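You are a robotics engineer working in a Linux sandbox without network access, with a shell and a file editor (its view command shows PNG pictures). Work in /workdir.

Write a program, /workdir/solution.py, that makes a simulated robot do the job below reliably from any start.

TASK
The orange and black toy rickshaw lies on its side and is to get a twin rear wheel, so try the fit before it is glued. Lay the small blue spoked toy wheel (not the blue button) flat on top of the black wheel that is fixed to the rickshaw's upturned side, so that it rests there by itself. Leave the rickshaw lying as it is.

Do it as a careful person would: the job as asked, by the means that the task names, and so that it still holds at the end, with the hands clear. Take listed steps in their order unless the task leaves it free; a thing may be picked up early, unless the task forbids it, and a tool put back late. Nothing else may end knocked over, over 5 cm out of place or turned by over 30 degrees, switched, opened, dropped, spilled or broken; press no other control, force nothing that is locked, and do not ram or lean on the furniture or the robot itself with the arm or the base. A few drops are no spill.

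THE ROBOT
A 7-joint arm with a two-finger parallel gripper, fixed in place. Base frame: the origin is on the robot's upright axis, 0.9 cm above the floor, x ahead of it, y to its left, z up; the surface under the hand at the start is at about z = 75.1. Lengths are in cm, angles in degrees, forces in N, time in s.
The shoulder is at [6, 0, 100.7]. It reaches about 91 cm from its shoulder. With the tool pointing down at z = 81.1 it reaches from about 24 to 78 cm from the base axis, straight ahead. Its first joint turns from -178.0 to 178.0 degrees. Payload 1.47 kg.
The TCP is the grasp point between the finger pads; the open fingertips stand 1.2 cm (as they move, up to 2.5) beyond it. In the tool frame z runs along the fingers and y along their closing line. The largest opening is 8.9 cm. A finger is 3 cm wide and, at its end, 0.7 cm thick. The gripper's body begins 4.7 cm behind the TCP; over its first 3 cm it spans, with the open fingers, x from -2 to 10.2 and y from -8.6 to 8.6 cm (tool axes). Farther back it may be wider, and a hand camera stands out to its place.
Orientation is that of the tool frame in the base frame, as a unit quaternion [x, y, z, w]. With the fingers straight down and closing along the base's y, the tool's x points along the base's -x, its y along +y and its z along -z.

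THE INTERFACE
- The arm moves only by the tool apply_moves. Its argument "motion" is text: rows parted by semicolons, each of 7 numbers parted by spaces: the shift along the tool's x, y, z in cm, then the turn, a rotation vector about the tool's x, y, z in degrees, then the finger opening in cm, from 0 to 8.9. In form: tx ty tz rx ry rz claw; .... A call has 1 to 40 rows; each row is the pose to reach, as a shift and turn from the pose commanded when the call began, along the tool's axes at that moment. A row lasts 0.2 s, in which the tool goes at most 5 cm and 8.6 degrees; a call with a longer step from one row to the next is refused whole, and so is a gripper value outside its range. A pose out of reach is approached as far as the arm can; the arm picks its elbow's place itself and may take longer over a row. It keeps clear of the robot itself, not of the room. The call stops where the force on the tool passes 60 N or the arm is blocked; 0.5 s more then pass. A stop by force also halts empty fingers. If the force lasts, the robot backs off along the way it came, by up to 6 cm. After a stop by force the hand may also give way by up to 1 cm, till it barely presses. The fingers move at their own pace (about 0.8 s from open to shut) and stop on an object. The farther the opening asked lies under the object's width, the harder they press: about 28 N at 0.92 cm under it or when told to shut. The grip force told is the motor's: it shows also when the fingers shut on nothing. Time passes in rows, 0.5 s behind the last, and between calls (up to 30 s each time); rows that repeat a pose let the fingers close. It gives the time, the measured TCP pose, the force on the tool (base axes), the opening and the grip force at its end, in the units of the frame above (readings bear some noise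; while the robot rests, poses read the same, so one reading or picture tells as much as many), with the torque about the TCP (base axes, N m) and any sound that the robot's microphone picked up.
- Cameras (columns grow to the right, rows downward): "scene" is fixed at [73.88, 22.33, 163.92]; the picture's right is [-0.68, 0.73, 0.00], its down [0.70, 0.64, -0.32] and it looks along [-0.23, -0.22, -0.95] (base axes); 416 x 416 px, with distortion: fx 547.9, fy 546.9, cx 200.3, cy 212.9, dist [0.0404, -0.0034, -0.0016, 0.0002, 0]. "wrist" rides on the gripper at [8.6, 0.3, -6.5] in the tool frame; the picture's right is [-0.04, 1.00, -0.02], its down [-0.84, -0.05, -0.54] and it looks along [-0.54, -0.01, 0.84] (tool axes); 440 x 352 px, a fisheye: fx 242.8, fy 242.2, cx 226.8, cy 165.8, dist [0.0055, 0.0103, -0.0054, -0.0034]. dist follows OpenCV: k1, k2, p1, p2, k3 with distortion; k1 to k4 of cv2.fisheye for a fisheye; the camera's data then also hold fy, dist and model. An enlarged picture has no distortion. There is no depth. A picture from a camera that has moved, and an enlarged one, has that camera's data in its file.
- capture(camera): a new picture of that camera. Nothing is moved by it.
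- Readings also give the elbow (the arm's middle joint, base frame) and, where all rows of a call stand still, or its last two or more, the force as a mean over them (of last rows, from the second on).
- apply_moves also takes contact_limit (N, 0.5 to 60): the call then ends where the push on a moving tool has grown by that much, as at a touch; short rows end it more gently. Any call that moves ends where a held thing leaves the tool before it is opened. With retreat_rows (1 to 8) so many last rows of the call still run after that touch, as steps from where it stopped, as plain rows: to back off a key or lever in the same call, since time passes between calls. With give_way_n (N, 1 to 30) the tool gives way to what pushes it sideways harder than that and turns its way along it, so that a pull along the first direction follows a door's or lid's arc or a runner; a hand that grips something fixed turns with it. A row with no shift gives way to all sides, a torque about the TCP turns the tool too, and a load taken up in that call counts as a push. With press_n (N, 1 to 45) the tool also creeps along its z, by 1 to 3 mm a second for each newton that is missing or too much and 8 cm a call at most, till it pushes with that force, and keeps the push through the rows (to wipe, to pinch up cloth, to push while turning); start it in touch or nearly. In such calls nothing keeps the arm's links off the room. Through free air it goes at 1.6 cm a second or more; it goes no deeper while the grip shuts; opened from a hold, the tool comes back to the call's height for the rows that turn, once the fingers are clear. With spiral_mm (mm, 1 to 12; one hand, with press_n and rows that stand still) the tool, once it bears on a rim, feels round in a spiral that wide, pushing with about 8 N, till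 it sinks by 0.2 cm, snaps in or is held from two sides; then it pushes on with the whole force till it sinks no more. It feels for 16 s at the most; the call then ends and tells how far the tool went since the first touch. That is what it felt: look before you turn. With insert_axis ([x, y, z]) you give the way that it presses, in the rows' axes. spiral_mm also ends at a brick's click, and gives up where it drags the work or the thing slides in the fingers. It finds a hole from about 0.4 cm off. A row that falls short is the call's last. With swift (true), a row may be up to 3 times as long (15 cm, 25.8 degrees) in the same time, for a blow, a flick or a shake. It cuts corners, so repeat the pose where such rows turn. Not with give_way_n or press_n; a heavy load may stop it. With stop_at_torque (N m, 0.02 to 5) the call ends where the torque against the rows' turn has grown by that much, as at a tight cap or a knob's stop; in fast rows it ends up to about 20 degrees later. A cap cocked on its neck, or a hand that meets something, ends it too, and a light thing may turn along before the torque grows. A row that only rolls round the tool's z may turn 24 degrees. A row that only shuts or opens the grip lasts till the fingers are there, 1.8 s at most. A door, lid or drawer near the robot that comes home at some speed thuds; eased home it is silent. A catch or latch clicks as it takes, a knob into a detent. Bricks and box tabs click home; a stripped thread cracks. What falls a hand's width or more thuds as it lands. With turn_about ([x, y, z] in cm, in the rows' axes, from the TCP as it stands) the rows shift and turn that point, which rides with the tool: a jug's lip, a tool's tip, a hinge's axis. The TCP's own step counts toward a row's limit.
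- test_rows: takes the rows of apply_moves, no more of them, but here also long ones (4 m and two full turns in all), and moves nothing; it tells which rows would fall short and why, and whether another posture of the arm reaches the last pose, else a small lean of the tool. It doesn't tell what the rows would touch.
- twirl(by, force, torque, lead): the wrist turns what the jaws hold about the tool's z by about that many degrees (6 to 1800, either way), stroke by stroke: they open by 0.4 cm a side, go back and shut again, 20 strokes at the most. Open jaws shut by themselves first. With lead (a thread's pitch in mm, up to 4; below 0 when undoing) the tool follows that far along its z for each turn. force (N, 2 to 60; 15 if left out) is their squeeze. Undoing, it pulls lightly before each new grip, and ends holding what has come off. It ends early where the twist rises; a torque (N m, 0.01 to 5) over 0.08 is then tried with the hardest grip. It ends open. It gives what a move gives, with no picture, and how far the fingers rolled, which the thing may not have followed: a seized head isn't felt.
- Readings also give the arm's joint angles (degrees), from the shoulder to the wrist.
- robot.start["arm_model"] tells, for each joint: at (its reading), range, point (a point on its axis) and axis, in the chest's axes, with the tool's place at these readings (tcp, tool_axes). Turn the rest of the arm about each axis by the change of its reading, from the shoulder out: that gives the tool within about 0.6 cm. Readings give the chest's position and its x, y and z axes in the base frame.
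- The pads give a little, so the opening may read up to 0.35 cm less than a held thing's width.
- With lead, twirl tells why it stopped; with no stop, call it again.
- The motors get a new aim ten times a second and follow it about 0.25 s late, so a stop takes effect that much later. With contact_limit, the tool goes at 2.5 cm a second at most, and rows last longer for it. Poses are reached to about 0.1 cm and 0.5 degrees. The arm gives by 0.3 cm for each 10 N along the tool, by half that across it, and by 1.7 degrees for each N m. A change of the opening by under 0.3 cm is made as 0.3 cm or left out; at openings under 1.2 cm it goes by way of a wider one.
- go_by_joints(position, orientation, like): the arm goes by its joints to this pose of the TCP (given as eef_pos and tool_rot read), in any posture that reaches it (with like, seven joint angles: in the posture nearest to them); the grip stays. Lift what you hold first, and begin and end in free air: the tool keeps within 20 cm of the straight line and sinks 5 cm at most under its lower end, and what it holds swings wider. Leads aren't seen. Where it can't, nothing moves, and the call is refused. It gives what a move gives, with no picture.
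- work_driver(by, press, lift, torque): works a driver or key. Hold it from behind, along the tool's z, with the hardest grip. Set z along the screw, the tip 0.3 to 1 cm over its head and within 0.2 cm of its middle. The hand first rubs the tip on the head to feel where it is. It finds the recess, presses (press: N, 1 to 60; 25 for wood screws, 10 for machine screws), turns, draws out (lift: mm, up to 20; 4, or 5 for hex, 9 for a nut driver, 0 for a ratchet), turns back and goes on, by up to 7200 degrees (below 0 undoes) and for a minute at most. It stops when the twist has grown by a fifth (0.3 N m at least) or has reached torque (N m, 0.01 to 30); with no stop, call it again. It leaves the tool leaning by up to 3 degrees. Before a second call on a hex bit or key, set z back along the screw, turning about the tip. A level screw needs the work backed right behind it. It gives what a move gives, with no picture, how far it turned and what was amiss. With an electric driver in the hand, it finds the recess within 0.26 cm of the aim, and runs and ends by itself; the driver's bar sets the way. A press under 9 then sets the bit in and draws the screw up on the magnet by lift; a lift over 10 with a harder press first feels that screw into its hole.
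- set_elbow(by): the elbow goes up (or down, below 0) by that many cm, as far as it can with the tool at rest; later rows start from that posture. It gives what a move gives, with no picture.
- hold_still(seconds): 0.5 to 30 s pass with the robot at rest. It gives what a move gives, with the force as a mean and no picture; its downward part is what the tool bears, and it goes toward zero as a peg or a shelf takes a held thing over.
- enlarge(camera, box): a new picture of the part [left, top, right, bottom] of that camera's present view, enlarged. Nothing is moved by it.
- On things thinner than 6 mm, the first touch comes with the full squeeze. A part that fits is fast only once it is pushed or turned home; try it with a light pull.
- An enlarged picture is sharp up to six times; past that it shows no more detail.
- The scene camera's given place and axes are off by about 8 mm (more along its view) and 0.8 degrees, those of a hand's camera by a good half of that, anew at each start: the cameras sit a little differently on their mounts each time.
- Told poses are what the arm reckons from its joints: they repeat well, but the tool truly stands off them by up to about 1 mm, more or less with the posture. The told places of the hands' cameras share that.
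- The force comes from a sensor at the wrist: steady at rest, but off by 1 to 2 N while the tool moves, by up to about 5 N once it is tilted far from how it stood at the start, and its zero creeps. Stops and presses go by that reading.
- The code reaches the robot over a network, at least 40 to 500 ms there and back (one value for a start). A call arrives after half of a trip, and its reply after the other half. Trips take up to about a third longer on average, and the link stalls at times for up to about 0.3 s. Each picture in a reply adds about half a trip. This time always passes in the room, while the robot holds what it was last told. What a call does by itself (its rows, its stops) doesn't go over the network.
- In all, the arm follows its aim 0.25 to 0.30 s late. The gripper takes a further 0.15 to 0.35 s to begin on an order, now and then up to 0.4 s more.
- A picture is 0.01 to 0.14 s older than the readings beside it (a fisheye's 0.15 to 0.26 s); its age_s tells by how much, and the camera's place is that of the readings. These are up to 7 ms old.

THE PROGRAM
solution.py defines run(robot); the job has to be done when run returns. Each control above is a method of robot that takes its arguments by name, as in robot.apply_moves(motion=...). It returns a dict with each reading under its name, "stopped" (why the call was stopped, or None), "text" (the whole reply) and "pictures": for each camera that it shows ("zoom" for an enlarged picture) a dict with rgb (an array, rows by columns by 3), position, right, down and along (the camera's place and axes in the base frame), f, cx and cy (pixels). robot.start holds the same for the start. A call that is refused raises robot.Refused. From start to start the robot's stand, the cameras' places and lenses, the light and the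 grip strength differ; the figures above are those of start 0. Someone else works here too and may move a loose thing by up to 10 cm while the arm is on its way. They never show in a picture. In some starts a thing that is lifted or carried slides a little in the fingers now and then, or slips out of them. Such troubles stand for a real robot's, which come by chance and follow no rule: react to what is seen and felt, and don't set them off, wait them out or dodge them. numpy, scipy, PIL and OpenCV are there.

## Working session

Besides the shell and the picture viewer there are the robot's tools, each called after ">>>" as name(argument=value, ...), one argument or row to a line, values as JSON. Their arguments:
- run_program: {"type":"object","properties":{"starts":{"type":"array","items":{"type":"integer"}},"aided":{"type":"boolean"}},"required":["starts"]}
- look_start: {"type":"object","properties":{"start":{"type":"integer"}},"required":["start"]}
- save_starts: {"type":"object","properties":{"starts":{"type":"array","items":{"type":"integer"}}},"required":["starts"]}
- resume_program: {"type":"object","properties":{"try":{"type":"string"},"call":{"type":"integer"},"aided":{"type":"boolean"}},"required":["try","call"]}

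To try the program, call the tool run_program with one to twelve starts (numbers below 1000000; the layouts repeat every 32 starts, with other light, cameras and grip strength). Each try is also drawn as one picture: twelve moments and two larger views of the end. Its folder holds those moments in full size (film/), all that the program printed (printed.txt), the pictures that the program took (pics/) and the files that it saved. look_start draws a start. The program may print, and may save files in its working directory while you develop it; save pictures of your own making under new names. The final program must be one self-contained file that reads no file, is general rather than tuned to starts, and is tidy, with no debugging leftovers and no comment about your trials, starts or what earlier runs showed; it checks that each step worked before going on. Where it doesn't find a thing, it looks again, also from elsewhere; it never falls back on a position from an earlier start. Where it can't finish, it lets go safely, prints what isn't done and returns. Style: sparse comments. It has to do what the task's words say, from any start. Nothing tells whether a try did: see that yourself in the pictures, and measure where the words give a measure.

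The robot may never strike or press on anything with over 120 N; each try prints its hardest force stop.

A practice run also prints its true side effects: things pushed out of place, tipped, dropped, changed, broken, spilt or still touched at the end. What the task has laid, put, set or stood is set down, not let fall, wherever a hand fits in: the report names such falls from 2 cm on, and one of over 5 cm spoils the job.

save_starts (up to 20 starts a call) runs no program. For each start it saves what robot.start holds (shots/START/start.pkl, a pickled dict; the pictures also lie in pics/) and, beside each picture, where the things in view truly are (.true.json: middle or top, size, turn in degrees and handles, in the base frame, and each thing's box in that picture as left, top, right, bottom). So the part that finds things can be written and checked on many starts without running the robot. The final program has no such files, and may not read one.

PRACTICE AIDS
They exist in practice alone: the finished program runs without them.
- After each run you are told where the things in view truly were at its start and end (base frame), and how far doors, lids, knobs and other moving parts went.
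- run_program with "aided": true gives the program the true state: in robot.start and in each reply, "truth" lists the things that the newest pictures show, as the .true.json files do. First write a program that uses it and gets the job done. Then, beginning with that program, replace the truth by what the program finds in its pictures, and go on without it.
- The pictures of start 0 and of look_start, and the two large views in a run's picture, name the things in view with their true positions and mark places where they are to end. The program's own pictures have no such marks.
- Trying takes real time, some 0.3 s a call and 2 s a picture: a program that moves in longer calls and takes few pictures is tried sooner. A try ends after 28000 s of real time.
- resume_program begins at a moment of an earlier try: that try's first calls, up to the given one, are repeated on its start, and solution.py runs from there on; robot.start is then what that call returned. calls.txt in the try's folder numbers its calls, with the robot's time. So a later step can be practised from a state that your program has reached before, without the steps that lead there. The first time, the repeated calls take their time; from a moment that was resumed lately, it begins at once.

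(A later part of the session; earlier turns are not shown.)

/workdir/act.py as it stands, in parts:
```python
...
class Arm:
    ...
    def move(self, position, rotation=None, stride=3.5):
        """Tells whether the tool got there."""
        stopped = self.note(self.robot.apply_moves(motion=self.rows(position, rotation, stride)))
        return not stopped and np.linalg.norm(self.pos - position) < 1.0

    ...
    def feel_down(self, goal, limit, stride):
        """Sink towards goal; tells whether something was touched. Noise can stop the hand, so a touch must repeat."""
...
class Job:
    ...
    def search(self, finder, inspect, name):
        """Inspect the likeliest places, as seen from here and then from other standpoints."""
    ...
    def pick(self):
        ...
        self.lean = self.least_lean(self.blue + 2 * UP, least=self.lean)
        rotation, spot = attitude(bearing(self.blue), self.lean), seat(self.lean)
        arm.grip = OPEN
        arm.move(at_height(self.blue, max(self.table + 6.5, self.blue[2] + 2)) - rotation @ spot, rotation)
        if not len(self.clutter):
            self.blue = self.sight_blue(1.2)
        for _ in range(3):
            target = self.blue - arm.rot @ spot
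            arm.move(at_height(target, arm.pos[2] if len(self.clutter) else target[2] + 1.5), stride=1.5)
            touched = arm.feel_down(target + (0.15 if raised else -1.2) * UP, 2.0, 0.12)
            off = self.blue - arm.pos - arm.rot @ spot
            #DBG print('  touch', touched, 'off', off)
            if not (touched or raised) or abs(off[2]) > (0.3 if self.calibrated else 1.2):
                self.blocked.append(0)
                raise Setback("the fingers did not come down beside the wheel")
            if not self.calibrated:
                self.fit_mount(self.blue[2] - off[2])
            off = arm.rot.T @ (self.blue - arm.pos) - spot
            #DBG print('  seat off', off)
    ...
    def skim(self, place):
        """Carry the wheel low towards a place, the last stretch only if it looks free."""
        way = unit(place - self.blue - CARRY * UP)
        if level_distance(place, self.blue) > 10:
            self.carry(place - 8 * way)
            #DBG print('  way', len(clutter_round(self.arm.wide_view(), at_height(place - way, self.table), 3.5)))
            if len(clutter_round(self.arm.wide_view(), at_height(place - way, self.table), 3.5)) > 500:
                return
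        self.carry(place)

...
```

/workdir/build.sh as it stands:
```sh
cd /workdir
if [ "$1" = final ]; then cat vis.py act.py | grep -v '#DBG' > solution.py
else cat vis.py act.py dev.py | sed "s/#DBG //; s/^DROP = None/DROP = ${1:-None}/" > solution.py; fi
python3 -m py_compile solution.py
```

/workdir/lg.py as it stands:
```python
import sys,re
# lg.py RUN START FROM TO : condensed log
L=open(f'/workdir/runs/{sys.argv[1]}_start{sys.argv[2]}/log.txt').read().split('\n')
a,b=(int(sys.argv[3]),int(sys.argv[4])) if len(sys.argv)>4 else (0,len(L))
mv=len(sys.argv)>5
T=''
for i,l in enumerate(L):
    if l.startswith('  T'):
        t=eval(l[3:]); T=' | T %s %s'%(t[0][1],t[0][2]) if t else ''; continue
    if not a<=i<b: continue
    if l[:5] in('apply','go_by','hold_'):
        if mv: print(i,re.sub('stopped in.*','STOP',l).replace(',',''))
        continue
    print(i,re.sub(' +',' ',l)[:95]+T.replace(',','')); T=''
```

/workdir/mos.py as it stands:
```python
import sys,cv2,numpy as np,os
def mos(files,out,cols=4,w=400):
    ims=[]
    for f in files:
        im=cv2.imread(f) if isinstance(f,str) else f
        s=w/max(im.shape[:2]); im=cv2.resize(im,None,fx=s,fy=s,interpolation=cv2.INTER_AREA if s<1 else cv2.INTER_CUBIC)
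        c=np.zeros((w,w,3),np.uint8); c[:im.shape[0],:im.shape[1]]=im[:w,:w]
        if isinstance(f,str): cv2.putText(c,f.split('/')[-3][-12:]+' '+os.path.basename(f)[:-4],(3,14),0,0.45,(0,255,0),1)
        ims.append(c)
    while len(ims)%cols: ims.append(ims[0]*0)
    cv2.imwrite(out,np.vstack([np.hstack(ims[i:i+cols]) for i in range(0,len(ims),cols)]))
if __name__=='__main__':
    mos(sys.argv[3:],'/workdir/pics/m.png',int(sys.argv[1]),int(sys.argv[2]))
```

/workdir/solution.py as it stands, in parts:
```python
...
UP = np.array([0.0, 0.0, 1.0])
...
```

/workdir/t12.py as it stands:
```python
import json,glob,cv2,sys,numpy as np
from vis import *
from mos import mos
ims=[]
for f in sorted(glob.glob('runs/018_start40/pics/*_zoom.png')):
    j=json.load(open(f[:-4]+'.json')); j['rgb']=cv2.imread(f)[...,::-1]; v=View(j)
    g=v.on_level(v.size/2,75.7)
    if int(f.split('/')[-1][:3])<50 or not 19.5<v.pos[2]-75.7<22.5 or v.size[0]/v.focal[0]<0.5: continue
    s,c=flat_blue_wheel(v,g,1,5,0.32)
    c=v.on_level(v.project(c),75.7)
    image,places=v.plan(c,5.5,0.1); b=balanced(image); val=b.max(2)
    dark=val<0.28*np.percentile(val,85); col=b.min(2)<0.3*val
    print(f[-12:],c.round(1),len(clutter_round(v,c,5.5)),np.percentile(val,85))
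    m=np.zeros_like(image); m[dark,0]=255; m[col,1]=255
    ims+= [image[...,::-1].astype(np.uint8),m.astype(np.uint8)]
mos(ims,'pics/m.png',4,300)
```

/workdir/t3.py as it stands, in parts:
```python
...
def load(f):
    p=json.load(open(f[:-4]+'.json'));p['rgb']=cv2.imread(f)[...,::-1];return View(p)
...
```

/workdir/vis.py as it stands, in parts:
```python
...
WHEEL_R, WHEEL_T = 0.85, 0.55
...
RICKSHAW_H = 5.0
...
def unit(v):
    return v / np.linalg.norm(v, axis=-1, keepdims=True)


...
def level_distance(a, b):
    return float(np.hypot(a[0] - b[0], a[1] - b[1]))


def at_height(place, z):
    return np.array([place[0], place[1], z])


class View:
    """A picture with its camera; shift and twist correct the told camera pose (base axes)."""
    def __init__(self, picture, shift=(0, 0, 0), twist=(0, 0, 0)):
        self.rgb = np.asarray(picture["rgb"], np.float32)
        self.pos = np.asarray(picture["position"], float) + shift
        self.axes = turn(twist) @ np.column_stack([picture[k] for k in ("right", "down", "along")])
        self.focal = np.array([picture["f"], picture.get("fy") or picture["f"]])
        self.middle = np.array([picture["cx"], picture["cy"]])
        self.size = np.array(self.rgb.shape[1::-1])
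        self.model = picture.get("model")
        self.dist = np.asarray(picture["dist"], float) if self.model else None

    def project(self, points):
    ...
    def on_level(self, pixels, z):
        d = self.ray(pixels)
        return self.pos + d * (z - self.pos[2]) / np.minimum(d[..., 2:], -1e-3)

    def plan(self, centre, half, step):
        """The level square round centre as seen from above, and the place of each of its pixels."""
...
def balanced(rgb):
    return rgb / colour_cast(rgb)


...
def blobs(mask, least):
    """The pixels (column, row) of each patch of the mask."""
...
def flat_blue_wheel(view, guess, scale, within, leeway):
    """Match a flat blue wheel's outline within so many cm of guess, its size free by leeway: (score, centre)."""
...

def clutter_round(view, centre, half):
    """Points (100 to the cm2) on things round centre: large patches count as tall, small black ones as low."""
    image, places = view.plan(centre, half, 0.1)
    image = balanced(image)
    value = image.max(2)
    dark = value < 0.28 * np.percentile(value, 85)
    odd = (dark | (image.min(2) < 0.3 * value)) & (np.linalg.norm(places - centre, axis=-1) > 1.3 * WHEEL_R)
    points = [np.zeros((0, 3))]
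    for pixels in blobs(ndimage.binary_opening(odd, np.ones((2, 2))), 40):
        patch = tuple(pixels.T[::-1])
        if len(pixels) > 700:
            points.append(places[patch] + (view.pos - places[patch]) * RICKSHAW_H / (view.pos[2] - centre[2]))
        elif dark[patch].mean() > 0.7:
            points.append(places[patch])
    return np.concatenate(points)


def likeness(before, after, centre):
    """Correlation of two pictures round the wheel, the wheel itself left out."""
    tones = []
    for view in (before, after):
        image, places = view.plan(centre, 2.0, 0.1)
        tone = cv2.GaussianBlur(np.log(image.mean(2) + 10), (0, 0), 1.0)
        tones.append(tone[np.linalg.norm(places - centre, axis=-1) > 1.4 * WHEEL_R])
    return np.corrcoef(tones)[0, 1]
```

View /workdir/pics/m.png

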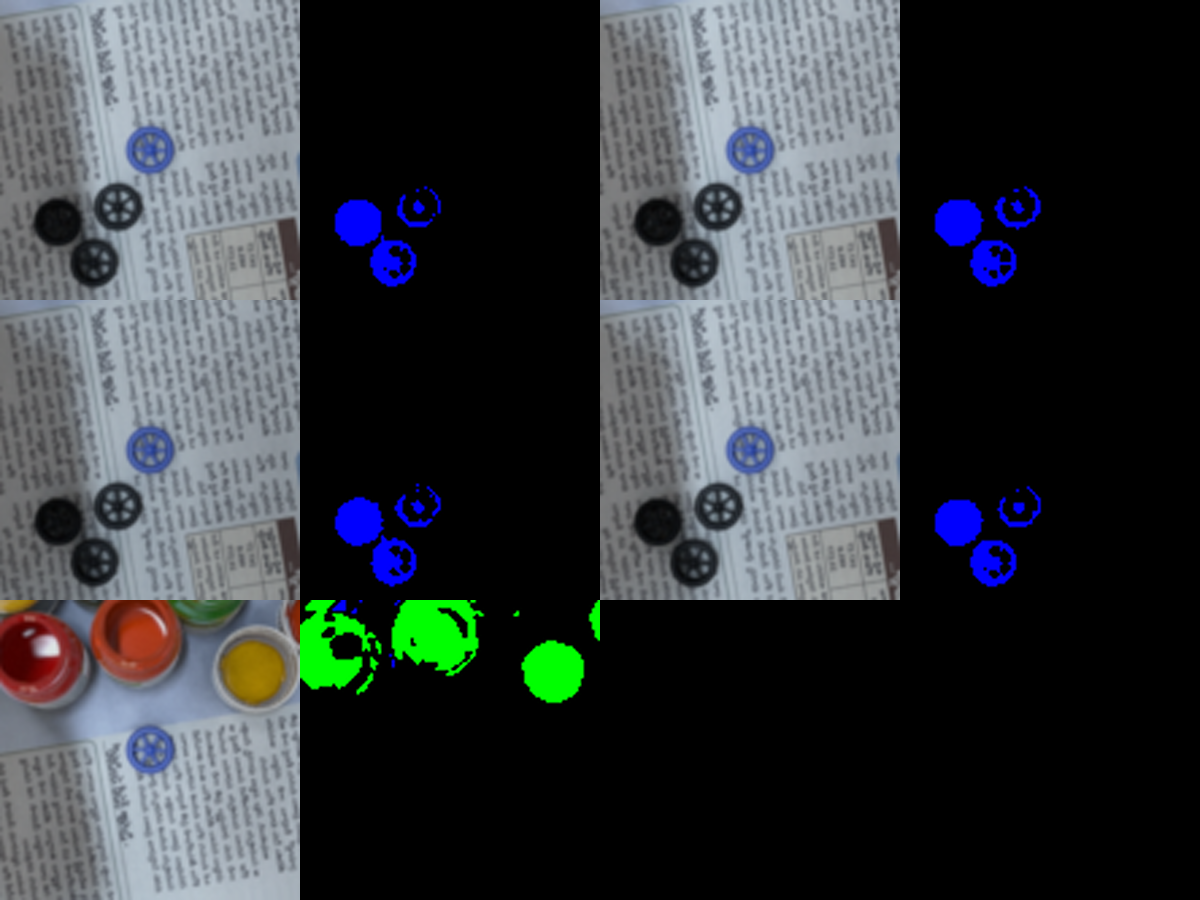

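```bash
cd /workdir && cp vis.py vis_v3.py && cp act.py act_v3.py && python3 - <<'E'
s=open('vis.py').read()
a=s.index("def clutter_round"); b=s.index("def likeness")
s=s[:a]+'''def clutter_round(view, centre, half):
    """Points (100 to the cm2) on things round centre: small black patches count as low, the others as tall."""
    image, places = view.plan(centre, half, 0.1)
    image = balanced(image)
    value = image.max(2)
    shade = value / (np.percentile(value, 85) + 1)
    dark = ndimage.binary_dilation(shade < 0.28, iterations=3, mask=shade < 0.42)
    odd = (dark | (image.min(2) < 0.3 * value)) & (np.linalg.norm(places - centre, axis=-1) > 1.3 * WHEEL_R)
    points = [np.zeros((0, 3))]
    for pixels in blobs(ndimage.binary_opening(odd, np.ones((2, 2))), 70):
        patch = tuple(pixels.T[::-1])
        black = dark[patch].mean() > 0.7
        if len(pixels) > (800 if black else 330):
            points.append(places[patch] + (view.pos - places[patch]) * RICKSHAW_H / (view.pos[2] - centre[2]))
        elif black:
            points.append(places[patch])
    return np.concatenate(points)


'''+s[b:]
open('vis.py','w').write(s)
E
cat > t13.py <<'E'
import json,glob,cv2,sys,re,numpy as np
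import vis, vis_v3
from vis import *
from mos import mos
ims=[]; home=[]
def draw(v,c,half):
    image,places=v.plan(c,half,0.04); image=np.ascontiguousarray(image[...,::-1]).astype(np.uint8); n=[]
    for f,col,o in ((vis.clutter_round,(0,255,0),0),(vis_v3.clutter_round,(0,0,255),1)):
        p=f(v,c,half); n.append(len(p))
        for q in p[o::3]:
            u=((q[:2]-c[:2]+half)/0.04).astype(int); image[min(u[1],len(image)-1),min(u[0],len(image)-1)]=col if q[2]<c[2]+1 or o else (0,255,255)
    cv2.putText(image,str(n),(3,14),0,0.5,(255,0,255),2)
    return image,n
for d in sorted(glob.glob('runs/0*')):
    if int(d[5:8])<8: continue
    seen=[]
    for f in sorted(glob.glob(d+'/pics/*_zoom.png')):
        j=json.load(open(f[:-4]+'.json'))
        if j['along'][2]>-0.985 or 2*j['cx']/j['f']<0.5 or not 95<j['position'][2]<99.5: continue
        j['rgb']=cv2.imread(f)[...,::-1]; v=View(j)
        g=v.on_level(v.size/2,v.pos[2]-21)
        if any(level_distance(g,o)<2 for o in seen): continue
        s,c=flat_blue_wheel(v,g,1,3,0.1)
        if s<0.5: continue
        seen.append(g)
        c=v.on_level(v.project(c),g[2])
        im,n=draw(v,c,5.5)
        if c[0]<58 and n==[0,0]: home.append(d); continue
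        ims.append(im)
print(len(home),len(ims))
mos(ims[:35],'pics/m.png',7,230)
E
python3 t13.py
```

```text
12 50
```

View /workdir/pics/m.png

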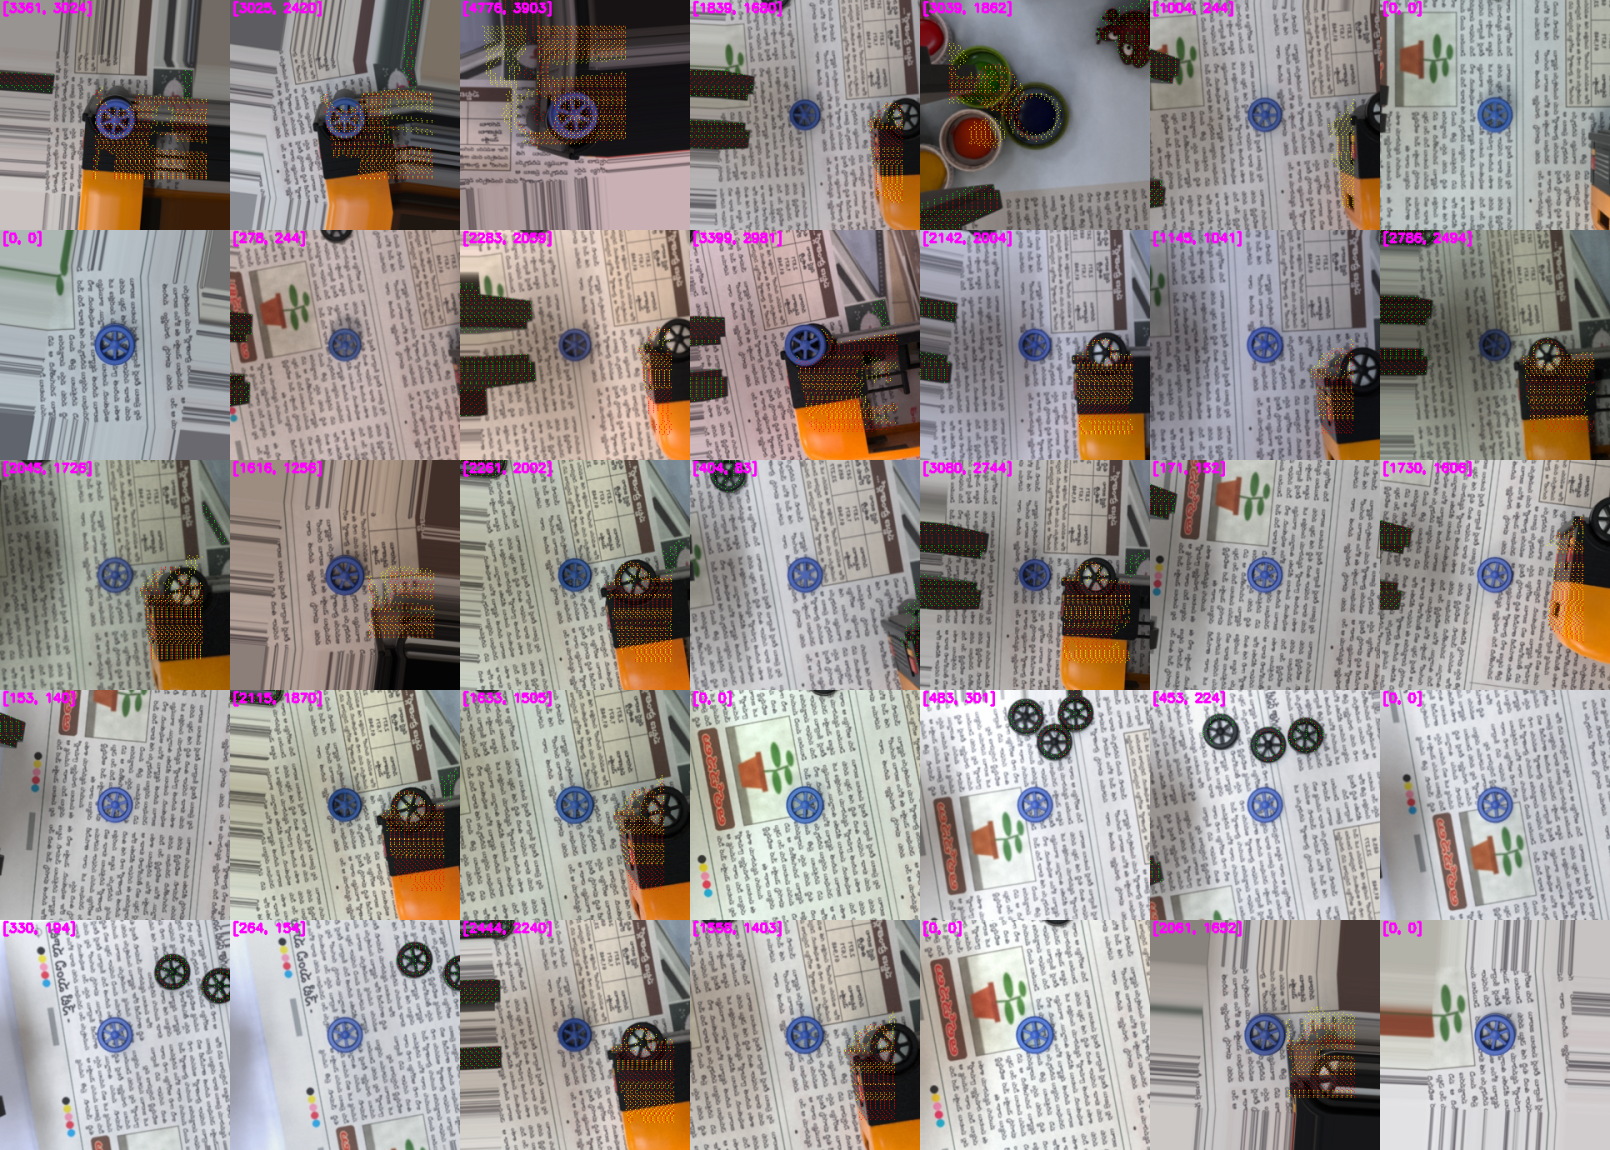

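```bash
cd /workdir && python3 t12.py; cat > t14.py <<'E'
import json,glob,cv2,sys,re,numpy as np
import vis, vis_v3
from vis import *
out=[]
for d in sorted(glob.glob('runs/01*')):
    try: L=open(d+'/log.txt').read().split('\n')
    except Exception: continue
    idx=[i for i,l in enumerate(L) if l.startswith('  way')]
    if not idx: continue
    i=idx[0]
    P=lambda l:np.array(eval(re.search(r'\[.*?\]',l).group(0)))
    p0=P(L[i-1]); nx=[l for l in L[i+1:] if l.startswith('apply')][0]; p1=P(nx)
    if level_distance(p0,p1)<7: continue
    way=unit(p1-p0)
    best=None
    for f in sorted(glob.glob(d+'/pics/*_wrist.png')):
        j=json.load(open(f[:-4]+'.json'))
        e=np.linalg.norm(np.array(j['position'])-p0-[8,0,7])
        if best is None or e<best[0]: best=(e,f,j)
    e,f,j=best; j['rgb']=cv2.imread(f)[...,::-1]; v=View(j)
    c=at_height(p1-way,p1[2]-3.8)
    out.append((int(L[i].split()[1]),len(vis_v3.clutter_round(v,c,3.5)),len(vis.clutter_round(v,c,3.5))))
print(out)
E
python3 t14.py
```

```text
058_zoom.png [73.2 -7.1 75.7] 667 175.625
073_zoom.png [73.2 -7.  75.7] 671 179.34679
089_zoom.png [73.2 -7.  75.7] 670 162.31699
105_zoom.png [73.2 -7.  75.7] 635 174.63199
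127_zoom.png [ 72.8 -11.9  75.7] 1618 179.43005
[(101, 0, 0), (126, 0, 0), (118, 0, 0), (63, 0, 0), (112, 0, 0), (118, 0, 0), (0, 0, 0), (0, 0, 0), (0, 0, 0), (0, 0, 0), (0, 0, 0), (0, 0, 0)]
```

```bash
cd /workdir && python3 - <<'E'
s=open('act.py').read()
old='''            arm.move(at_height(target, arm.pos[2] if len(self.clutter) else target[2] + 1.5), stride=1.5)
            touched = arm.feel_down(target + (0.15 if raised else -1.2) * UP, 2.0, 0.12)
'''
new='''            arm.move(at_height(target, arm.pos[2]), stride=1.5)
            touched = arm.pos[2] > target[2] + 2.5 and arm.feel_down(target + 1.5 * UP, 2.0, 0.3)
            touched = touched or arm.feel_down(target + (0.15 if raised else -1.2) * UP, 2.0, 0.12)
'''
assert old in s
open('act.py','w').write(s.replace(old,new))
E
cat > moved.py <<'E'

_cal, _pick, _appr = Job.calibrate, Job.pick, Job.approach
_state = {}
_init = Job.__init__
def _i(self, robot):
    _state['mode'] = int(np.asarray(robot.start['pictures']['scene']['rgb'], np.int64).sum()) % 4
    print('Stale mode', _state['mode']); _init(self, robot)
def _once(m):
    if _state['mode'] == m: _state['mode'] = None; return True
def _c(self):
    if _once(0): self.blue = self.blue + [4, -7, 0]; self.home = self.blue
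    _cal(self)
def _p(self):
    if _once(1):
        d = np.array([-3.0, 5, 0]); self.blue = self.blue + d; self.home = self.home + d
        self.blue_sights = [(r, p + d, l) for r, p, l in self.blue_sights]
    _pick(self)
def _a(self):
    if _once(2): self.black = self.black + [-3, 6, 0]
    if _once(3): self.black = self.black + [3.5, 1.5, 0]
    _appr(self)
Job.__init__, Job.calibrate, Job.pick, Job.approach = _i, _c, _p, _a
E
sh build.sh && cat moved.py >> solution.py && python3 -m py_compile solution.py
```

```text
(no output)
```

>>> run_program(
  starts=[1,2,3,4,5,6],
  aided=true,
)

```text
start 1: the program ran to its end; ended at 119 s after 97 calls; force stops 0; side effects: none; picture: runs/019_start1/film.png
truly, at the start (base frame, cm): toy wheel middle [51.6, 10.4, 77.2], turned -83.0 degrees; toy wheel middle [81.8, 11.7, 81.7], turned -73.0 degrees; rear axle middle [67.2, -37.7, 78.1], turned to 0.0 degrees (shut 0.0, open 360.0); glue gun middle [70.5, -16.1, 79.1], turned 14.0 degrees; toy truck middle [68.3, -41.1, 79.4], turned -71.0 degrees; glue gun trigger middle [69.2, -17.9, 79.0], slid to -0.0 (shut 0.0, open 1.4); glue gun cord middle [66.6, -44.0, 77.6]; glue gun stand middle [77.0, -17.2, 79.9], turned to 0.0 degrees (shut 0.0, open 80.0); yellow paint jar middle [76.1, -11.5, 78.8], turned -143.0 degrees; clay saucer middle [79.4, -19.0, 77.6], turned -83.0 degrees; clay pot middle [72.4, -54.6, 80.4], turned -83.0 degrees; red paint jar middle [76.5, -8.3, 78.8], turned -111.0 degrees; blue paint jar middle [79.3, -10.5, 78.8], turned -153.0 degrees; ceramic tile middle [82.1, -38.8, 77.3], turned -88.0 degrees
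truly, at the end (base frame, cm): toy wheel middle [82.0, 11.6, 82.2], turned 42.0 degrees; toy wheel middle [81.8, 11.7, 81.7], turned -74.0 degrees; toy wheel middle [76.1, 4.1, 77.2], turned -58.0 degrees; toy wheel middle [77.4, 2.5, 77.2], turned -33.0 degrees; toy wheel middle [75.1, 2.4, 77.2], turned -83.0 degrees; toy rickshaw middle [84.8, 14.4, 79.4], turned 5.0 degrees; newspaper middle [80.7, 12.2, 77.0], its own corners [[67.2, 28.1, 79.2], [67.8, -5.9, 77.5], [95.2, -4.6, 76.9], [93.6, 30.2, 77.3]], 100% lying open; orange paint jar middle [79.8, -7.4, 78.8], turned -118.0 degrees; red paint jar middle [76.5, -8.3, 78.8], turned -111.0 degrees; yellow paint jar cap middle [83.6, -6.4, 77.5], turned -83.0 degrees; green paint jar middle [82.2, -9.5, 78.8], turned -145.0 degrees; blue paint jar middle [79.3, -10.5, 78.8], turned -153.0 degrees; yellow paint jar middle [76.1, -11.5, 78.8], turned -143.0 degrees; orange paint jar cap middle [86.4, -7.8, 77.5], turned -83.0 degrees; blue paint jar cap middle [89.6, -8.6, 77.5], turned -83.0 degrees; green paint jar cap middle [87.2, -10.8, 77.5], turned -83.0 degrees
truly, parts that move: rear axle turns from 0 (shut) to 360 (open) degrees: 0 at the start, 0 to 0 on the way, 0 at the end; glue gun trigger slides from 0 (shut) to 14 (open) mm: -0 at the start, -0 to -0 on the way, -0 at the end; glue gun stand turns from 0 (shut) to 80 (open) degrees: 0 at the start, 0 to 0 on the way, 0 at the end
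Stale mode 2
Trying again: the black wheel is no longer where it was seen.
  result [ 0.15 -0.04  0.21] alike 1.00
Done: the blue wheel rests on the rickshaw's black wheel.

start 2: the program ran to its end; ended at 135 s after 99 calls; force stops 0; side effects: none; picture: runs/019_start2/film.png
truly, at the start (base frame, cm): toy wheel middle [48.3, 8.9, 76.3], turned -90.0 degrees; toy wheel middle [78.5, 6.4, 80.8], turned -80.0 degrees; toy wheel middle [70.7, -2.0, 76.3], turned -90.0 degrees; toy wheel middle [71.9, -0.4, 76.3], turned -65.0 degrees; toy wheel middle [73.0, -2.1, 76.3], turned -40.0 degrees; sponge middle [52.5, 41.0, 77.7]; newspaper middle [77.4, 7.1, 76.1], its own corners [[65.9, 24.6, 78.4], [62.4, -9.2, 76.7], [89.7, -11.3, 76.1], [92.4, 23.4, 76.5]], 100% lying open; red paint jar middle [70.8, -12.7, 77.9], turned -118.0 degrees; glue gun trigger middle [62.3, -21.4, 78.1], slid to -0.0 (shut 0.0, open 1.4); toy rickshaw middle [81.8, 8.8, 78.6], turned -3.0 degrees; yellow paint jar middle [70.0, -15.8, 77.9], turned -150.0 degrees; glue gun middle [63.9, -19.8, 78.3], turned 7.0 degrees; glue gun stand middle [70.2, -21.7, 79.0], turned to 0.0 degrees (shut 0.0, open 80.0)
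truly, at the end (base frame, cm): toy wheel middle [79.5, 6.5, 81.3], turned -96.0 degrees; toy wheel middle [79.4, 6.4, 80.8], turned -72.0 degrees; toy wheel middle [71.9, -0.4, 76.3], turned -65.0 degrees; toy rickshaw middle [82.4, 9.1, 78.6], turned 4.0 degrees; toy wheel middle [73.0, -2.1, 76.3], turned -40.0 degrees; toy wheel middle [70.7, -2.0, 76.3], turned -90.0 degrees; newspaper middle [77.4, 7.1, 76.1], its own corners [[65.9, 24.6, 78.3], [62.4, -9.2, 76.6], [89.7, -11.4, 76.1], [92.4, 23.4, 76.5]], 100% lying open; orange paint jar middle [74.1, -12.2, 77.9], turned -125.0 degrees; red paint jar middle [70.8, -12.7, 77.9], turned -118.0 degrees; yellow paint jar cap middle [78.1, -11.8, 76.7], turned -90.0 degrees; green paint jar middle [76.3, -14.6, 77.9], turned -152.0 degrees; blue paint jar middle [73.2, -15.3, 77.9], turned -160.0 degrees; orange paint jar cap middle [80.6, -13.4, 76.7], turned -90.0 degrees; yellow paint jar middle [70.0, -15.8, 77.9], turned -150.0 degrees; blue paint jar cap middle [83.7, -14.6, 76.7], turned -90.0 degrees; green paint jar cap middle [81.1, -16.5, 76.7], turned -90.0 degrees
truly, parts that move: glue gun trigger slides from 0 (shut) to 14 (open) mm: -0 at the start, -0 to -0 on the way, -0 at the end; glue gun stand turns from 0 (shut) to 80 (open) degrees: 0 at the start, 0 to 0 on the way, 0 at the end
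Stale mode 3
Trying again: the black wheel is no longer where it was seen.
  result [-0.    0.19 -0.32] alike 1.00
Done: the blue wheel rests on the rickshaw's black wheel.

start 3: the program ran to its end; ended at 149 s after 97 calls; force stops 0; side effects: none; picture: runs/019_start3/film.png
truly, at the start (base frame, cm): toy wheel middle [46.7, 10.6, 75.7], turned -87.0 degrees; toy wheel middle [76.9, 9.6, 80.2], turned -77.0 degrees; toy wheel middle [69.5, 0.8, 75.7], turned -87.0 degrees; toy wheel middle [70.6, 2.5, 75.7], turned -62.0 degrees; toy wheel middle [71.8, 0.8, 75.7], turned -38.0 degrees; newspaper middle [75.8, 10.2, 75.5], its own corners [[63.5, 27.1, 77.7], [61.6, -6.8, 76.0], [89.0, -7.6, 75.4], [90.0, 27.3, 75.8]], 100% lying open; red paint jar middle [70.1, -9.9, 77.3], turned -115.0 degrees; toy rickshaw middle [80.1, 12.1, 77.9], turned 0.0 degrees; yellow paint jar middle [69.5, -13.0, 77.3], turned -147.0 degrees; orange paint jar middle [73.5, -9.2, 77.3], turned -122.0 degrees; glue gun trigger middle [62.1, -19.0, 77.5], slid to -0.0 (shut 0.0, open 1.4); blue paint jar middle [72.7, -12.3, 77.3], turned -157.0 degrees; glue gun middle [63.6, -17.3, 77.6], turned 10.0 degrees; green paint jar middle [75.7, -11.5, 77.3], turned -149.0 degrees; yellow paint jar cap middle [77.4, -8.5, 76.1], turned -87.0 degrees; glue gun stand middle [70.0, -18.9, 78.4], turned to 0.0 degrees (shut 0.0, open 80.0)
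truly, at the end (base frame, cm): toy wheel middle [76.9, 9.6, 80.7], turned -93.0 degrees; toy wheel middle [77.0, 9.7, 80.2], turned -76.0 degrees; toy wheel middle [70.7, 2.5, 75.7], turned -62.0 degrees; toy wheel middle [71.9, 0.8, 75.7], turned -38.0 degrees; toy wheel middle [69.6, 0.8, 75.7], turned -87.0 degrees; toy rickshaw middle [80.1, 12.3, 77.9], turned 1.0 degrees; newspaper middle [75.8, 10.2, 75.5], its own corners [[63.5, 27.1, 77.7], [61.6, -6.8, 76.0], [89.0, -7.6, 75.4], [90.0, 27.3, 75.8]], 100% lying open; orange paint jar middle [73.5, -9.2, 77.3], turned -122.0 degrees; red paint jar middle [70.1, -9.9, 77.3], turned -115.0 degrees; yellow paint jar cap middle [77.4, -8.5, 76.0], turned -88.0 degrees; green paint jar middle [75.7, -11.5, 77.3], turned -149.0 degrees; blue paint jar middle [72.7, -12.3, 77.3], turned -157.0 degrees; orange paint jar cap middle [80.0, -10.1, 76.0], turned -87.0 degrees; yellow paint jar middle [69.5, -13.0, 77.3], turned -147.0 degrees; blue paint jar cap middle [83.2, -11.1, 76.0], turned -87.0 degrees; green paint jar cap middle [80.6, -13.2, 76.0], turned -87.0 degrees
truly, parts that move: glue gun trigger slides from 0 (shut) to 14 (open) mm: -0 at the start, -0 to -0 on the way, -0 at the end; glue gun stand turns from 0 (shut) to 80 (open) degrees: 0 at the start, 0 to 0 on the way, 0 at the end
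Stale mode 2
Trying again: the black wheel is no longer where it was seen.
  result [-0.08 -0.06  0.04] alike 0.99
Done: the blue wheel rests on the rickshaw's black wheel.

start 4: the program ran to its end; ended at 153 s after 100 calls; force stops 0; side effects: none; picture: runs/019_start4/film.png
truly, at the start (base frame, cm): toy wheel middle [44.0, 12.3, 76.3], turned -88.0 degrees; toy wheel middle [74.2, 11.2, 80.8], turned -78.0 degrees; glue gun trigger middle [59.4, -17.3, 78.1], slid to -0.0 (shut 0.0, open 1.4); glue gun middle [60.8, -15.7, 78.3], turned 10.0 degrees; glue gun stand middle [67.3, -17.3, 79.0], turned to 0.0 degrees (shut 0.0, open 80.0); yellow paint jar middle [66.8, -11.4, 77.9], turned -148.0 degrees; red paint jar middle [67.4, -8.3, 77.9], turned -116.0 degrees; blue paint jar middle [70.0, -10.7, 77.9], turned -158.0 degrees; clay saucer middle [69.5, -19.2, 76.7], turned -88.0 degrees; orange paint jar middle [70.7, -7.6, 77.9], turned -123.0 degrees; green paint jar middle [73.0, -9.9, 77.9], turned -150.0 degrees; toy wheel middle [66.8, 2.4, 76.3], turned -88.0 degrees; rear axle middle [55.9, -37.0, 77.2], turned to 0.0 degrees (shut 0.0, open 360.0); red paint jar cap middle [75.0, -13.6, 76.7], turned -88.0 degrees; toy wheel middle [69.1, 2.4, 76.3], turned -38.0 degrees; yellow paint jar cap middle [74.6, -7.0, 76.7], turned -88.0 degrees
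truly, at the end (base frame, cm): toy wheel middle [74.2, 11.2, 81.3], turned -90.0 degrees; toy wheel middle [74.2, 11.1, 80.8], turned -78.0 degrees; toy wheel middle [68.0, 4.1, 76.3], turned -63.0 degrees; toy wheel middle [69.2, 2.4, 76.3], turned -38.0 degrees; toy wheel middle [66.9, 2.4, 76.3], turned -88.0 degrees; toy rickshaw middle [77.4, 13.6, 78.6], turned 0.0 degrees; newspaper middle [73.1, 11.8, 76.1], its own corners [[60.8, 28.7, 78.3], [58.9, -5.2, 76.7], [86.3, -6.0, 76.1], [87.4, 28.8, 76.5]], 100% lying open; orange paint jar middle [70.7, -7.6, 77.9], turned -123.0 degrees; red paint jar middle [67.4, -8.3, 77.9], turned -116.0 degrees; yellow paint jar cap middle [74.6, -7.0, 76.7], turned -88.0 degrees; green paint jar middle [73.0, -9.9, 77.9], turned -150.0 degrees; blue paint jar middle [70.0, -10.7, 77.9], turned -158.0 degrees; yellow paint jar middle [66.8, -11.4, 77.9], turned -148.0 degrees; orange paint jar cap middle [77.3, -8.6, 76.7], turned -88.0 degrees; blue paint jar cap middle [80.4, -9.6, 76.7], turned -88.0 degrees; green paint jar cap middle [77.9, -11.6, 76.7], turned -88.0 degrees
truly, parts that move: glue gun trigger slides from 0 (shut) to 14 (open) mm: -0 at the start, -0 to -0 on the way, -0 at the end; glue gun stand turns from 0 (shut) to 80 (open) degrees: 0 at the start, 0 to 0 on the way, 0 at the end; rear axle turns from 0 (shut) to 360 (open) degrees: 0 at the start, 0 to 0 on the way, 0 at the end
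Stale mode 2
Trying again: the black wheel is no longer where it was seen.
  result [-0.03  0.06  0.08] alike 1.00
Done: the blue wheel rests on the rickshaw's black wheel.

start 5: the program ran to its end; ended at 137 s after 102 calls; force stops 0; side effects: none; picture: runs/019_start5/film.png
truly, at the start (base frame, cm): toy wheel middle [46.1, 7.1, 75.5], turned -92.0 degrees; toy wheel middle [76.2, 3.5, 80.0], turned -82.0 degrees; sponge middle [52.8, 39.2, 76.8]; toy wheel middle [68.1, -4.6, 75.5], turned -92.0 degrees; toy wheel middle [69.3, -3.1, 75.5], turned -67.0 degrees; toy wheel middle [70.4, -4.8, 75.5], turned -42.0 degrees; wooden plaque middle [66.8, 42.0, 75.8], turned -91.0 degrees
truly, at the end (base frame, cm): toy wheel middle [76.6, 3.5, 80.5], turned -97.0 degrees; toy wheel middle [76.6, 3.5, 80.0], turned -79.0 degrees; toy wheel middle [69.4, -3.0, 75.5], turned -67.0 degrees; toy wheel middle [70.4, -4.8, 75.5], turned -43.0 degrees; toy wheel middle [68.1, -4.6, 75.5], turned -92.0 degrees; toy rickshaw middle [79.9, 5.8, 77.7], turned -2.0 degrees; newspaper middle [75.1, 4.3, 75.3], its own corners [[64.3, 22.2, 77.5], [59.5, -11.5, 75.8], [86.8, -14.6, 75.2], [90.8, 20.0, 75.6]], 100% lying open; orange paint jar middle [71.1, -14.9, 77.1], turned -127.0 degrees; red paint jar middle [67.8, -15.3, 77.1], turned -120.0 degrees; yellow paint jar cap middle [75.1, -14.6, 75.9], turned -93.0 degrees; green paint jar middle [73.2, -17.4, 77.1], turned -154.0 degrees; blue paint jar middle [70.1, -18.0, 77.1], turned -162.0 degrees; orange paint jar cap middle [77.6, -16.4, 75.8], turned -92.0 degrees; yellow paint jar middle [66.9, -18.4, 77.1], turned -152.0 degrees; blue paint jar cap middle [80.6, -17.7, 75.8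], turned -92.0 degrees; green paint jar cap middle [77.9, -19.5, 75.8], turned -92.0 degrees
truly, parts that move: glue gun trigger slides from 0 (shut) to 14 (open) mm: -0 at the start, -0 to -0 on the way, -0 at the end; glue gun stand turns from 0 (shut) to 80 (open) degrees: 0 at the start, 0 to 0 on the way, 0 at the end
Stale mode 3
Trying again: the black wheel is no longer where it was seen.
  result [-0.06  0.08  0.18] alike 1.00
Done: the blue wheel rests on the rickshaw's black wheel.

start 6: the program ran to its end; ended at 108 s after 77 calls; force stops 0; side effects: none; picture: runs/019_start6/film.png
truly, at the start (base frame, cm): toy wheel middle [44.5, 7.6, 77.2], turned -88.0 degrees; toy wheel middle [74.7, 6.1, 81.7], turned -78.0 degrees; sponge middle [49.2, 39.3, 78.6]; wooden plaque middle [60.6, 44.3, 77.5], turned -80.0 degrees; sanding block middle [49.2, 59.4, 78.4], turned -65.0 degrees
truly, at the end (base frame, cm): toy wheel middle [74.8, 6.0, 82.2], turned -94.0 degrees; toy wheel middle [74.7, 6.1, 81.7], turned -78.0 degrees; toy wheel middle [68.3, -1.0, 77.2], turned -63.0 degrees; toy wheel middle [69.5, -2.6, 77.2], turned -39.0 degrees; toy wheel middle [67.2, -2.6, 77.2], turned -88.0 degrees; toy rickshaw middle [77.9, 8.5, 79.5], turned -1.0 degrees; newspaper middle [73.6, 6.7, 77.0], its own corners [[61.6, 23.8, 79.2], [59.1, -10.1, 77.6], [86.5, -11.4, 77.0], [88.1, 23.5, 77.4]], 100% lying open; orange paint jar middle [70.9, -12.7, 78.8], turned -123.0 degrees; red paint jar middle [67.5, -13.3, 78.8], turned -116.0 degrees; yellow paint jar cap middle [74.8, -12.1, 77.6], turned -88.0 degrees; green paint jar middle [73.1, -15.0, 78.8], turned -150.0 degrees; blue paint jar middle [70.1, -15.8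, 78.8], turned -158.0 degrees; yellow paint jar middle [66.8, -16.4, 78.8], turned -148.0 degrees; orange paint jar cap middle [77.4, -13.7, 77.6], turned -88.0 degrees; blue paint jar cap middle [80.5, -14.8, 77.6], turned -88.0 degrees; green paint jar cap middle [77.9, -16.8, 77.6], turned -88.0 degrees
truly, parts that move: glue gun trigger slides from 0 (shut) to 14 (open) mm: -0 at the start, -0 to -0 on the way, -0 at the end; glue gun stand turns from 0 (shut) to 80 (open) degrees: 0 at the start, 0 to 0 on the way, 0 at the end
Stale mode 1
Trying again: the blue wheel is no longer where it was seen.
  result [ 0.04 -0.08  0.03] alike 1.00
Done: the blue wheel rests on the rickshaw's black wheel.
```

```bash
cd /workdir && for s in 2 5; do n=$(grep -n "  way" runs/019_start$s/log.txt | head -1 | cut -d: -f1); python3 lg.py 019 $s $((n-3)) $((n+12)) m | cut -c1-150; echo; done; grep -h "  way" runs/019_*/log.txt | tr '\n' ' '; sed -n 30,45p runs/019_start2/calls.txt; ls runs/019_start2/pics | grep -E "wrist.png" | tr '\n' ' ';  ls runs/019_start5/pics | grep -E "wrist.png" | tr '\n' ' '
```

```text
40 apply 39.7 [48.72 9.04 79.81] F [-0.1 -0.3 -0.4] w 1.73 18.3  
41 apply 44.1 [67.95 7.81 79.88] F [-0.1 0.0 -0.3] w 1.73 18.5  
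42  way 76 | T [48.3 8.9 76.3] 0
43 apply 46.8 [75.88 7.34 79.85] F [-0.1 -0.4 -0.4] w 1.73 18.5  
44 apply 49.0 [75.87 7.36 85.0] F [-0.2 -0.4 -0.4] w 1.73 18.4  
45 apply 50.1 [75.94 7.4 84.99] F [0.3 -0.1 -0.2] w 1.73 18.2  
47  last spokes 0.36 [82.67 8.42 81.05] before [81.94 7.99 81.05] | T [75.5 7.3 82.7] 0
48 Trying again: the black wheel is no longer where it was seen.
49 apply 55.9 [48.98 9.01 84.88] F [0.0 -0.3 -0.2] w 1.73 18.3  
50 apply 63.4 [49.02 8.98 78.63] F [0.2 0.1 -0.1] w 1.73 18.2 STOP
51 apply 64.5 [49.03 8.99 78.63] F [-0.1 0.2 -0.1] w 1.73 18.5 STOP
52 apply 66.3 [49.03 8.99 78.63] F [0.1 0.0 -0.1] w 2.73 0.0  
53 apply 67.9 [49.02 8.99 81.63] F [-0.1 -0.2 -0.3] w 2.73 0.0  
54 apply 69.8 [49.0 8.99 85.92] F [0.0 -0.2 -0.3] w 2.73 0.0  

40 apply 39.9 [46.34 7.19 79.02] F [-0.3 -0.3 0.1] w 1.73 17.4  
41 apply 44.1 [65.42 5.45 79.04] F [-0.3 0.0 0.2] w 1.73 18.2  
42  way 161 | T [46.1 7.1 75.5] 0
43 apply 46.8 [73.3 4.58 78.91] F [-0.4 -0.2 0.2] w 1.73 17.5  
44 apply 49.0 [73.37 4.61 84.13] F [-0.3 -0.2 -0.2] w 1.73 17.0  
45 apply 50.2 [73.35 4.61 83.99] F [-0.4 -0.2 -0.2] w 1.73 17.5  
47  last spokes 0.37 [79.75 6.01 80.16] before [79.74 5.04 80.16] | T [73.1 4.6 81.5] 0
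48 Trying again: the black wheel is no longer where it was seen.
49 apply 56.0 [46.64 6.94 83.94] F [-0.1 0.0 -0.3] w 1.73 17.6  
50 apply 63.1 [46.7 6.91 78.03] F [0.0 0.0 0.4] w 1.73 17.3 STOP
51 apply 64.2 [46.71 6.91 78.03] F [-0.1 -0.3 0.3] w 1.73 17.8 STOP
52 apply 66.0 [46.71 6.91 78.03] F [-0.2 0.2 0.0] w 2.72 0.1  
53 apply 67.6 [46.66 6.91 81.0] F [0.1 -0.1 -0.3] w 2.72 0.1  
54 apply 69.9 [46.69 6.99 89.14] F [0.0 0.2 -0.1] w 2.72 0.0  

  way 0   way 76   way 0   way 0   way 0   way 0   way 0   way 161   way 0   way 0 30 36.3 s apply_moves
31 38.1 s apply_moves
32 39.7 s apply_moves
33 44.1 s apply_moves
34 44.2 s capture
35 44.3 s capture
36 46.8 s apply_moves
37 49.0 s apply_moves
38 50.1 s apply_moves
39 50.2 s enlarge
40 55.9 s apply_moves
41 63.4 s apply_moves
42 64.5 s apply_moves
43 66.3 s apply_moves
44 67.9 s apply_moves
45 68.0 s capture
000_wrist.png 002_wrist.png 013_wrist.png 040_wrist.png 041_wrist.png 054_wrist.png 066_wrist.png 088_wrist.png 089_wrist.png 000_wrist.png 002_wrist.png 012_wrist.png 039_wrist.png 040_wrist.png 053_wrist.png 057_wrist.png 067_wrist.png 089_wrist.png 090_wrist.png 
```

```bash
cd /workdir && sed -i 's/^    c=at_height(p1-way,p1\[2\]-3.8)/    c=at_height(p1-0.3*way,p1[2]-3.8)/; s/^    out.append.*/    out.append((d[5:8]+d[14:],int(L[i].split()[1]),[len(vis.clutter_round(v,c+k*way,3.5)) for k in (-1,-0.5,0,0.5,1)]))/' t14.py && python3 t14.py | tr ')' '\n'
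```

```text
[('0150', 101, [0, 0, 0, 0, 0]
, ('01525', 126, [0, 0, 0, 0, 0]
, ('01526', 118, [0, 0, 0, 0, 0]
, ('01527', 63, [0, 0, 0, 0, 0]
, ('01528', 112, [0, 0, 0, 0, 0]
, ('01529', 118, [0, 0, 0, 0, 0]
, ('01626', 0, [0, 0, 0, 0, 0]
, ('01630', 0, [0, 0, 0, 0, 0]
, ('01631', 0, [0, 0, 0, 0, 0]
, ('01638', 0, [0, 0, 0, 0, 0]
, ('01640', 0, [0, 0, 0, 0, 0]
, ('01840', 0, [0, 0, 0, 0, 0]
, ('0191', 0, [0, 0, 0, 0, 0]
, ('0192', 76, [189, 473, 803, 1147, 1475]
, ('0193', 0, [0, 0, 0, 0, 0]
, ('0194', 0, [0, 0, 0, 0, 0]
, ('0195', 161, [0, 241, 451, 918, 1265]
, ('0196', 0, [0, 0, 0, 0, 0]
]
```

```bash
cd /workdir && python3 - <<'E'
s=open('act.py').read()
s=s.replace("at_height(place - way, self.table), 3.5)) > 500","at_height(place + way / 2, self.table), 3.5)) > 300").replace("at_height(place - way, self.table)","at_height(place + way / 2, self.table)")
open('act.py','w').write(s)
E
grep -n "place + way" act.py; sh build.sh && cat moved.py >> solution.py
```

```text
449:            #DBG print('  way', len(clutter_round(self.arm.wide_view(), at_height(place + way / 2, self.table), 3.5)))
450:            if len(clutter_round(self.arm.wide_view(), at_height(place + way / 2, self.table), 3.5)) > 300:
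```

>>> run_program(
  starts=[2],
  aided=true,
)

```text
start 2: the program ran to its end; ended at 133 s after 98 calls; force stops 0; side effects: none; picture: runs/020_start2/film.png
truly, at the start (base frame, cm): toy wheel middle [48.3, 8.9, 76.3], turned -90.0 degrees; toy wheel middle [78.5, 6.4, 80.8], turned -80.0 degrees; toy wheel middle [70.7, -2.0, 76.3], turned -90.0 degrees; toy wheel middle [71.9, -0.4, 76.3], turned -65.0 degrees; toy wheel middle [73.0, -2.1, 76.3], turned -40.0 degrees; sponge middle [52.5, 41.0, 77.7]; newspaper middle [77.4, 7.1, 76.1], its own corners [[65.9, 24.6, 78.4], [62.4, -9.2, 76.7], [89.7, -11.3, 76.1], [92.4, 23.4, 76.5]], 100% lying open; red paint jar middle [70.8, -12.7, 77.9], turned -118.0 degrees; glue gun trigger middle [62.3, -21.4, 78.1], slid to -0.0 (shut 0.0, open 1.4); toy rickshaw middle [81.8, 8.8, 78.6], turned -3.0 degrees; yellow paint jar middle [70.0, -15.8, 77.9], turned -150.0 degrees; glue gun middle [63.9, -19.8, 78.3], turned 7.0 degrees; glue gun stand middle [70.2, -21.7, 79.0], turned to 0.0 degrees (shut 0.0, open 80.0)
truly, at the end (base frame, cm): toy wheel middle [78.6, 6.4, 81.3], turned -96.0 degrees; toy wheel middle [78.5, 6.4, 80.8], turned -79.0 degrees; toy wheel middle [71.9, -0.4, 76.3], turned -65.0 degrees; toy rickshaw middle [81.8, 8.8, 78.6], turned -2.0 degrees; toy wheel middle [73.0, -2.1, 76.3], turned -40.0 degrees; toy wheel middle [70.7, -2.0, 76.3], turned -90.0 degrees; newspaper middle [77.4, 7.1, 76.1], its own corners [[65.9, 24.6, 78.3], [62.4, -9.2, 76.6], [89.7, -11.4, 76.1], [92.4, 23.4, 76.5]], 100% lying open; orange paint jar middle [74.1, -12.2, 77.9], turned -125.0 degrees; red paint jar middle [70.8, -12.7, 77.9], turned -118.0 degrees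; yellow paint jar cap middle [78.1, -11.7, 76.7], turned -90.0 degrees; green paint jar middle [76.3, -14.6, 77.9], turned -152.0 degrees; blue paint jar middle [73.2, -15.3, 77.9], turned -160.0 degrees; orange paint jar cap middle [80.6, -13.4, 76.7], turned -90.0 degrees; yellow paint jar middle [70.0, -15.8, 77.9], turned -150.0 degrees; blue paint jar cap middle [83.7, -14.6, 76.7], turned -90.0 degrees; green paint jar cap middle [81.1, -16.5, 76.7], turned -90.0 degrees
truly, parts that move: glue gun trigger slides from 0 (shut) to 14 (open) mm: -0 at the start, -0 to -0 on the way, -0 at the end; glue gun stand turns from 0 (shut) to 80 (open) degrees: 0 at the start, 0 to 0 on the way, 0 at the end
Stale mode 3
Trying again: the black wheel is no longer where it was seen.
  result [ 0.18 -0.04 -0.17] alike 1.00
Done: the blue wheel rests on the rickshaw's black wheel.
```

```bash
cd /workdir && grep -h "  way" runs/020_*/log.txt; sh build.sh "(29,36)"; grep -n "^DROP" solution.py
```

```text
  way 904
  way 0
869:DROP = (29,36)
```

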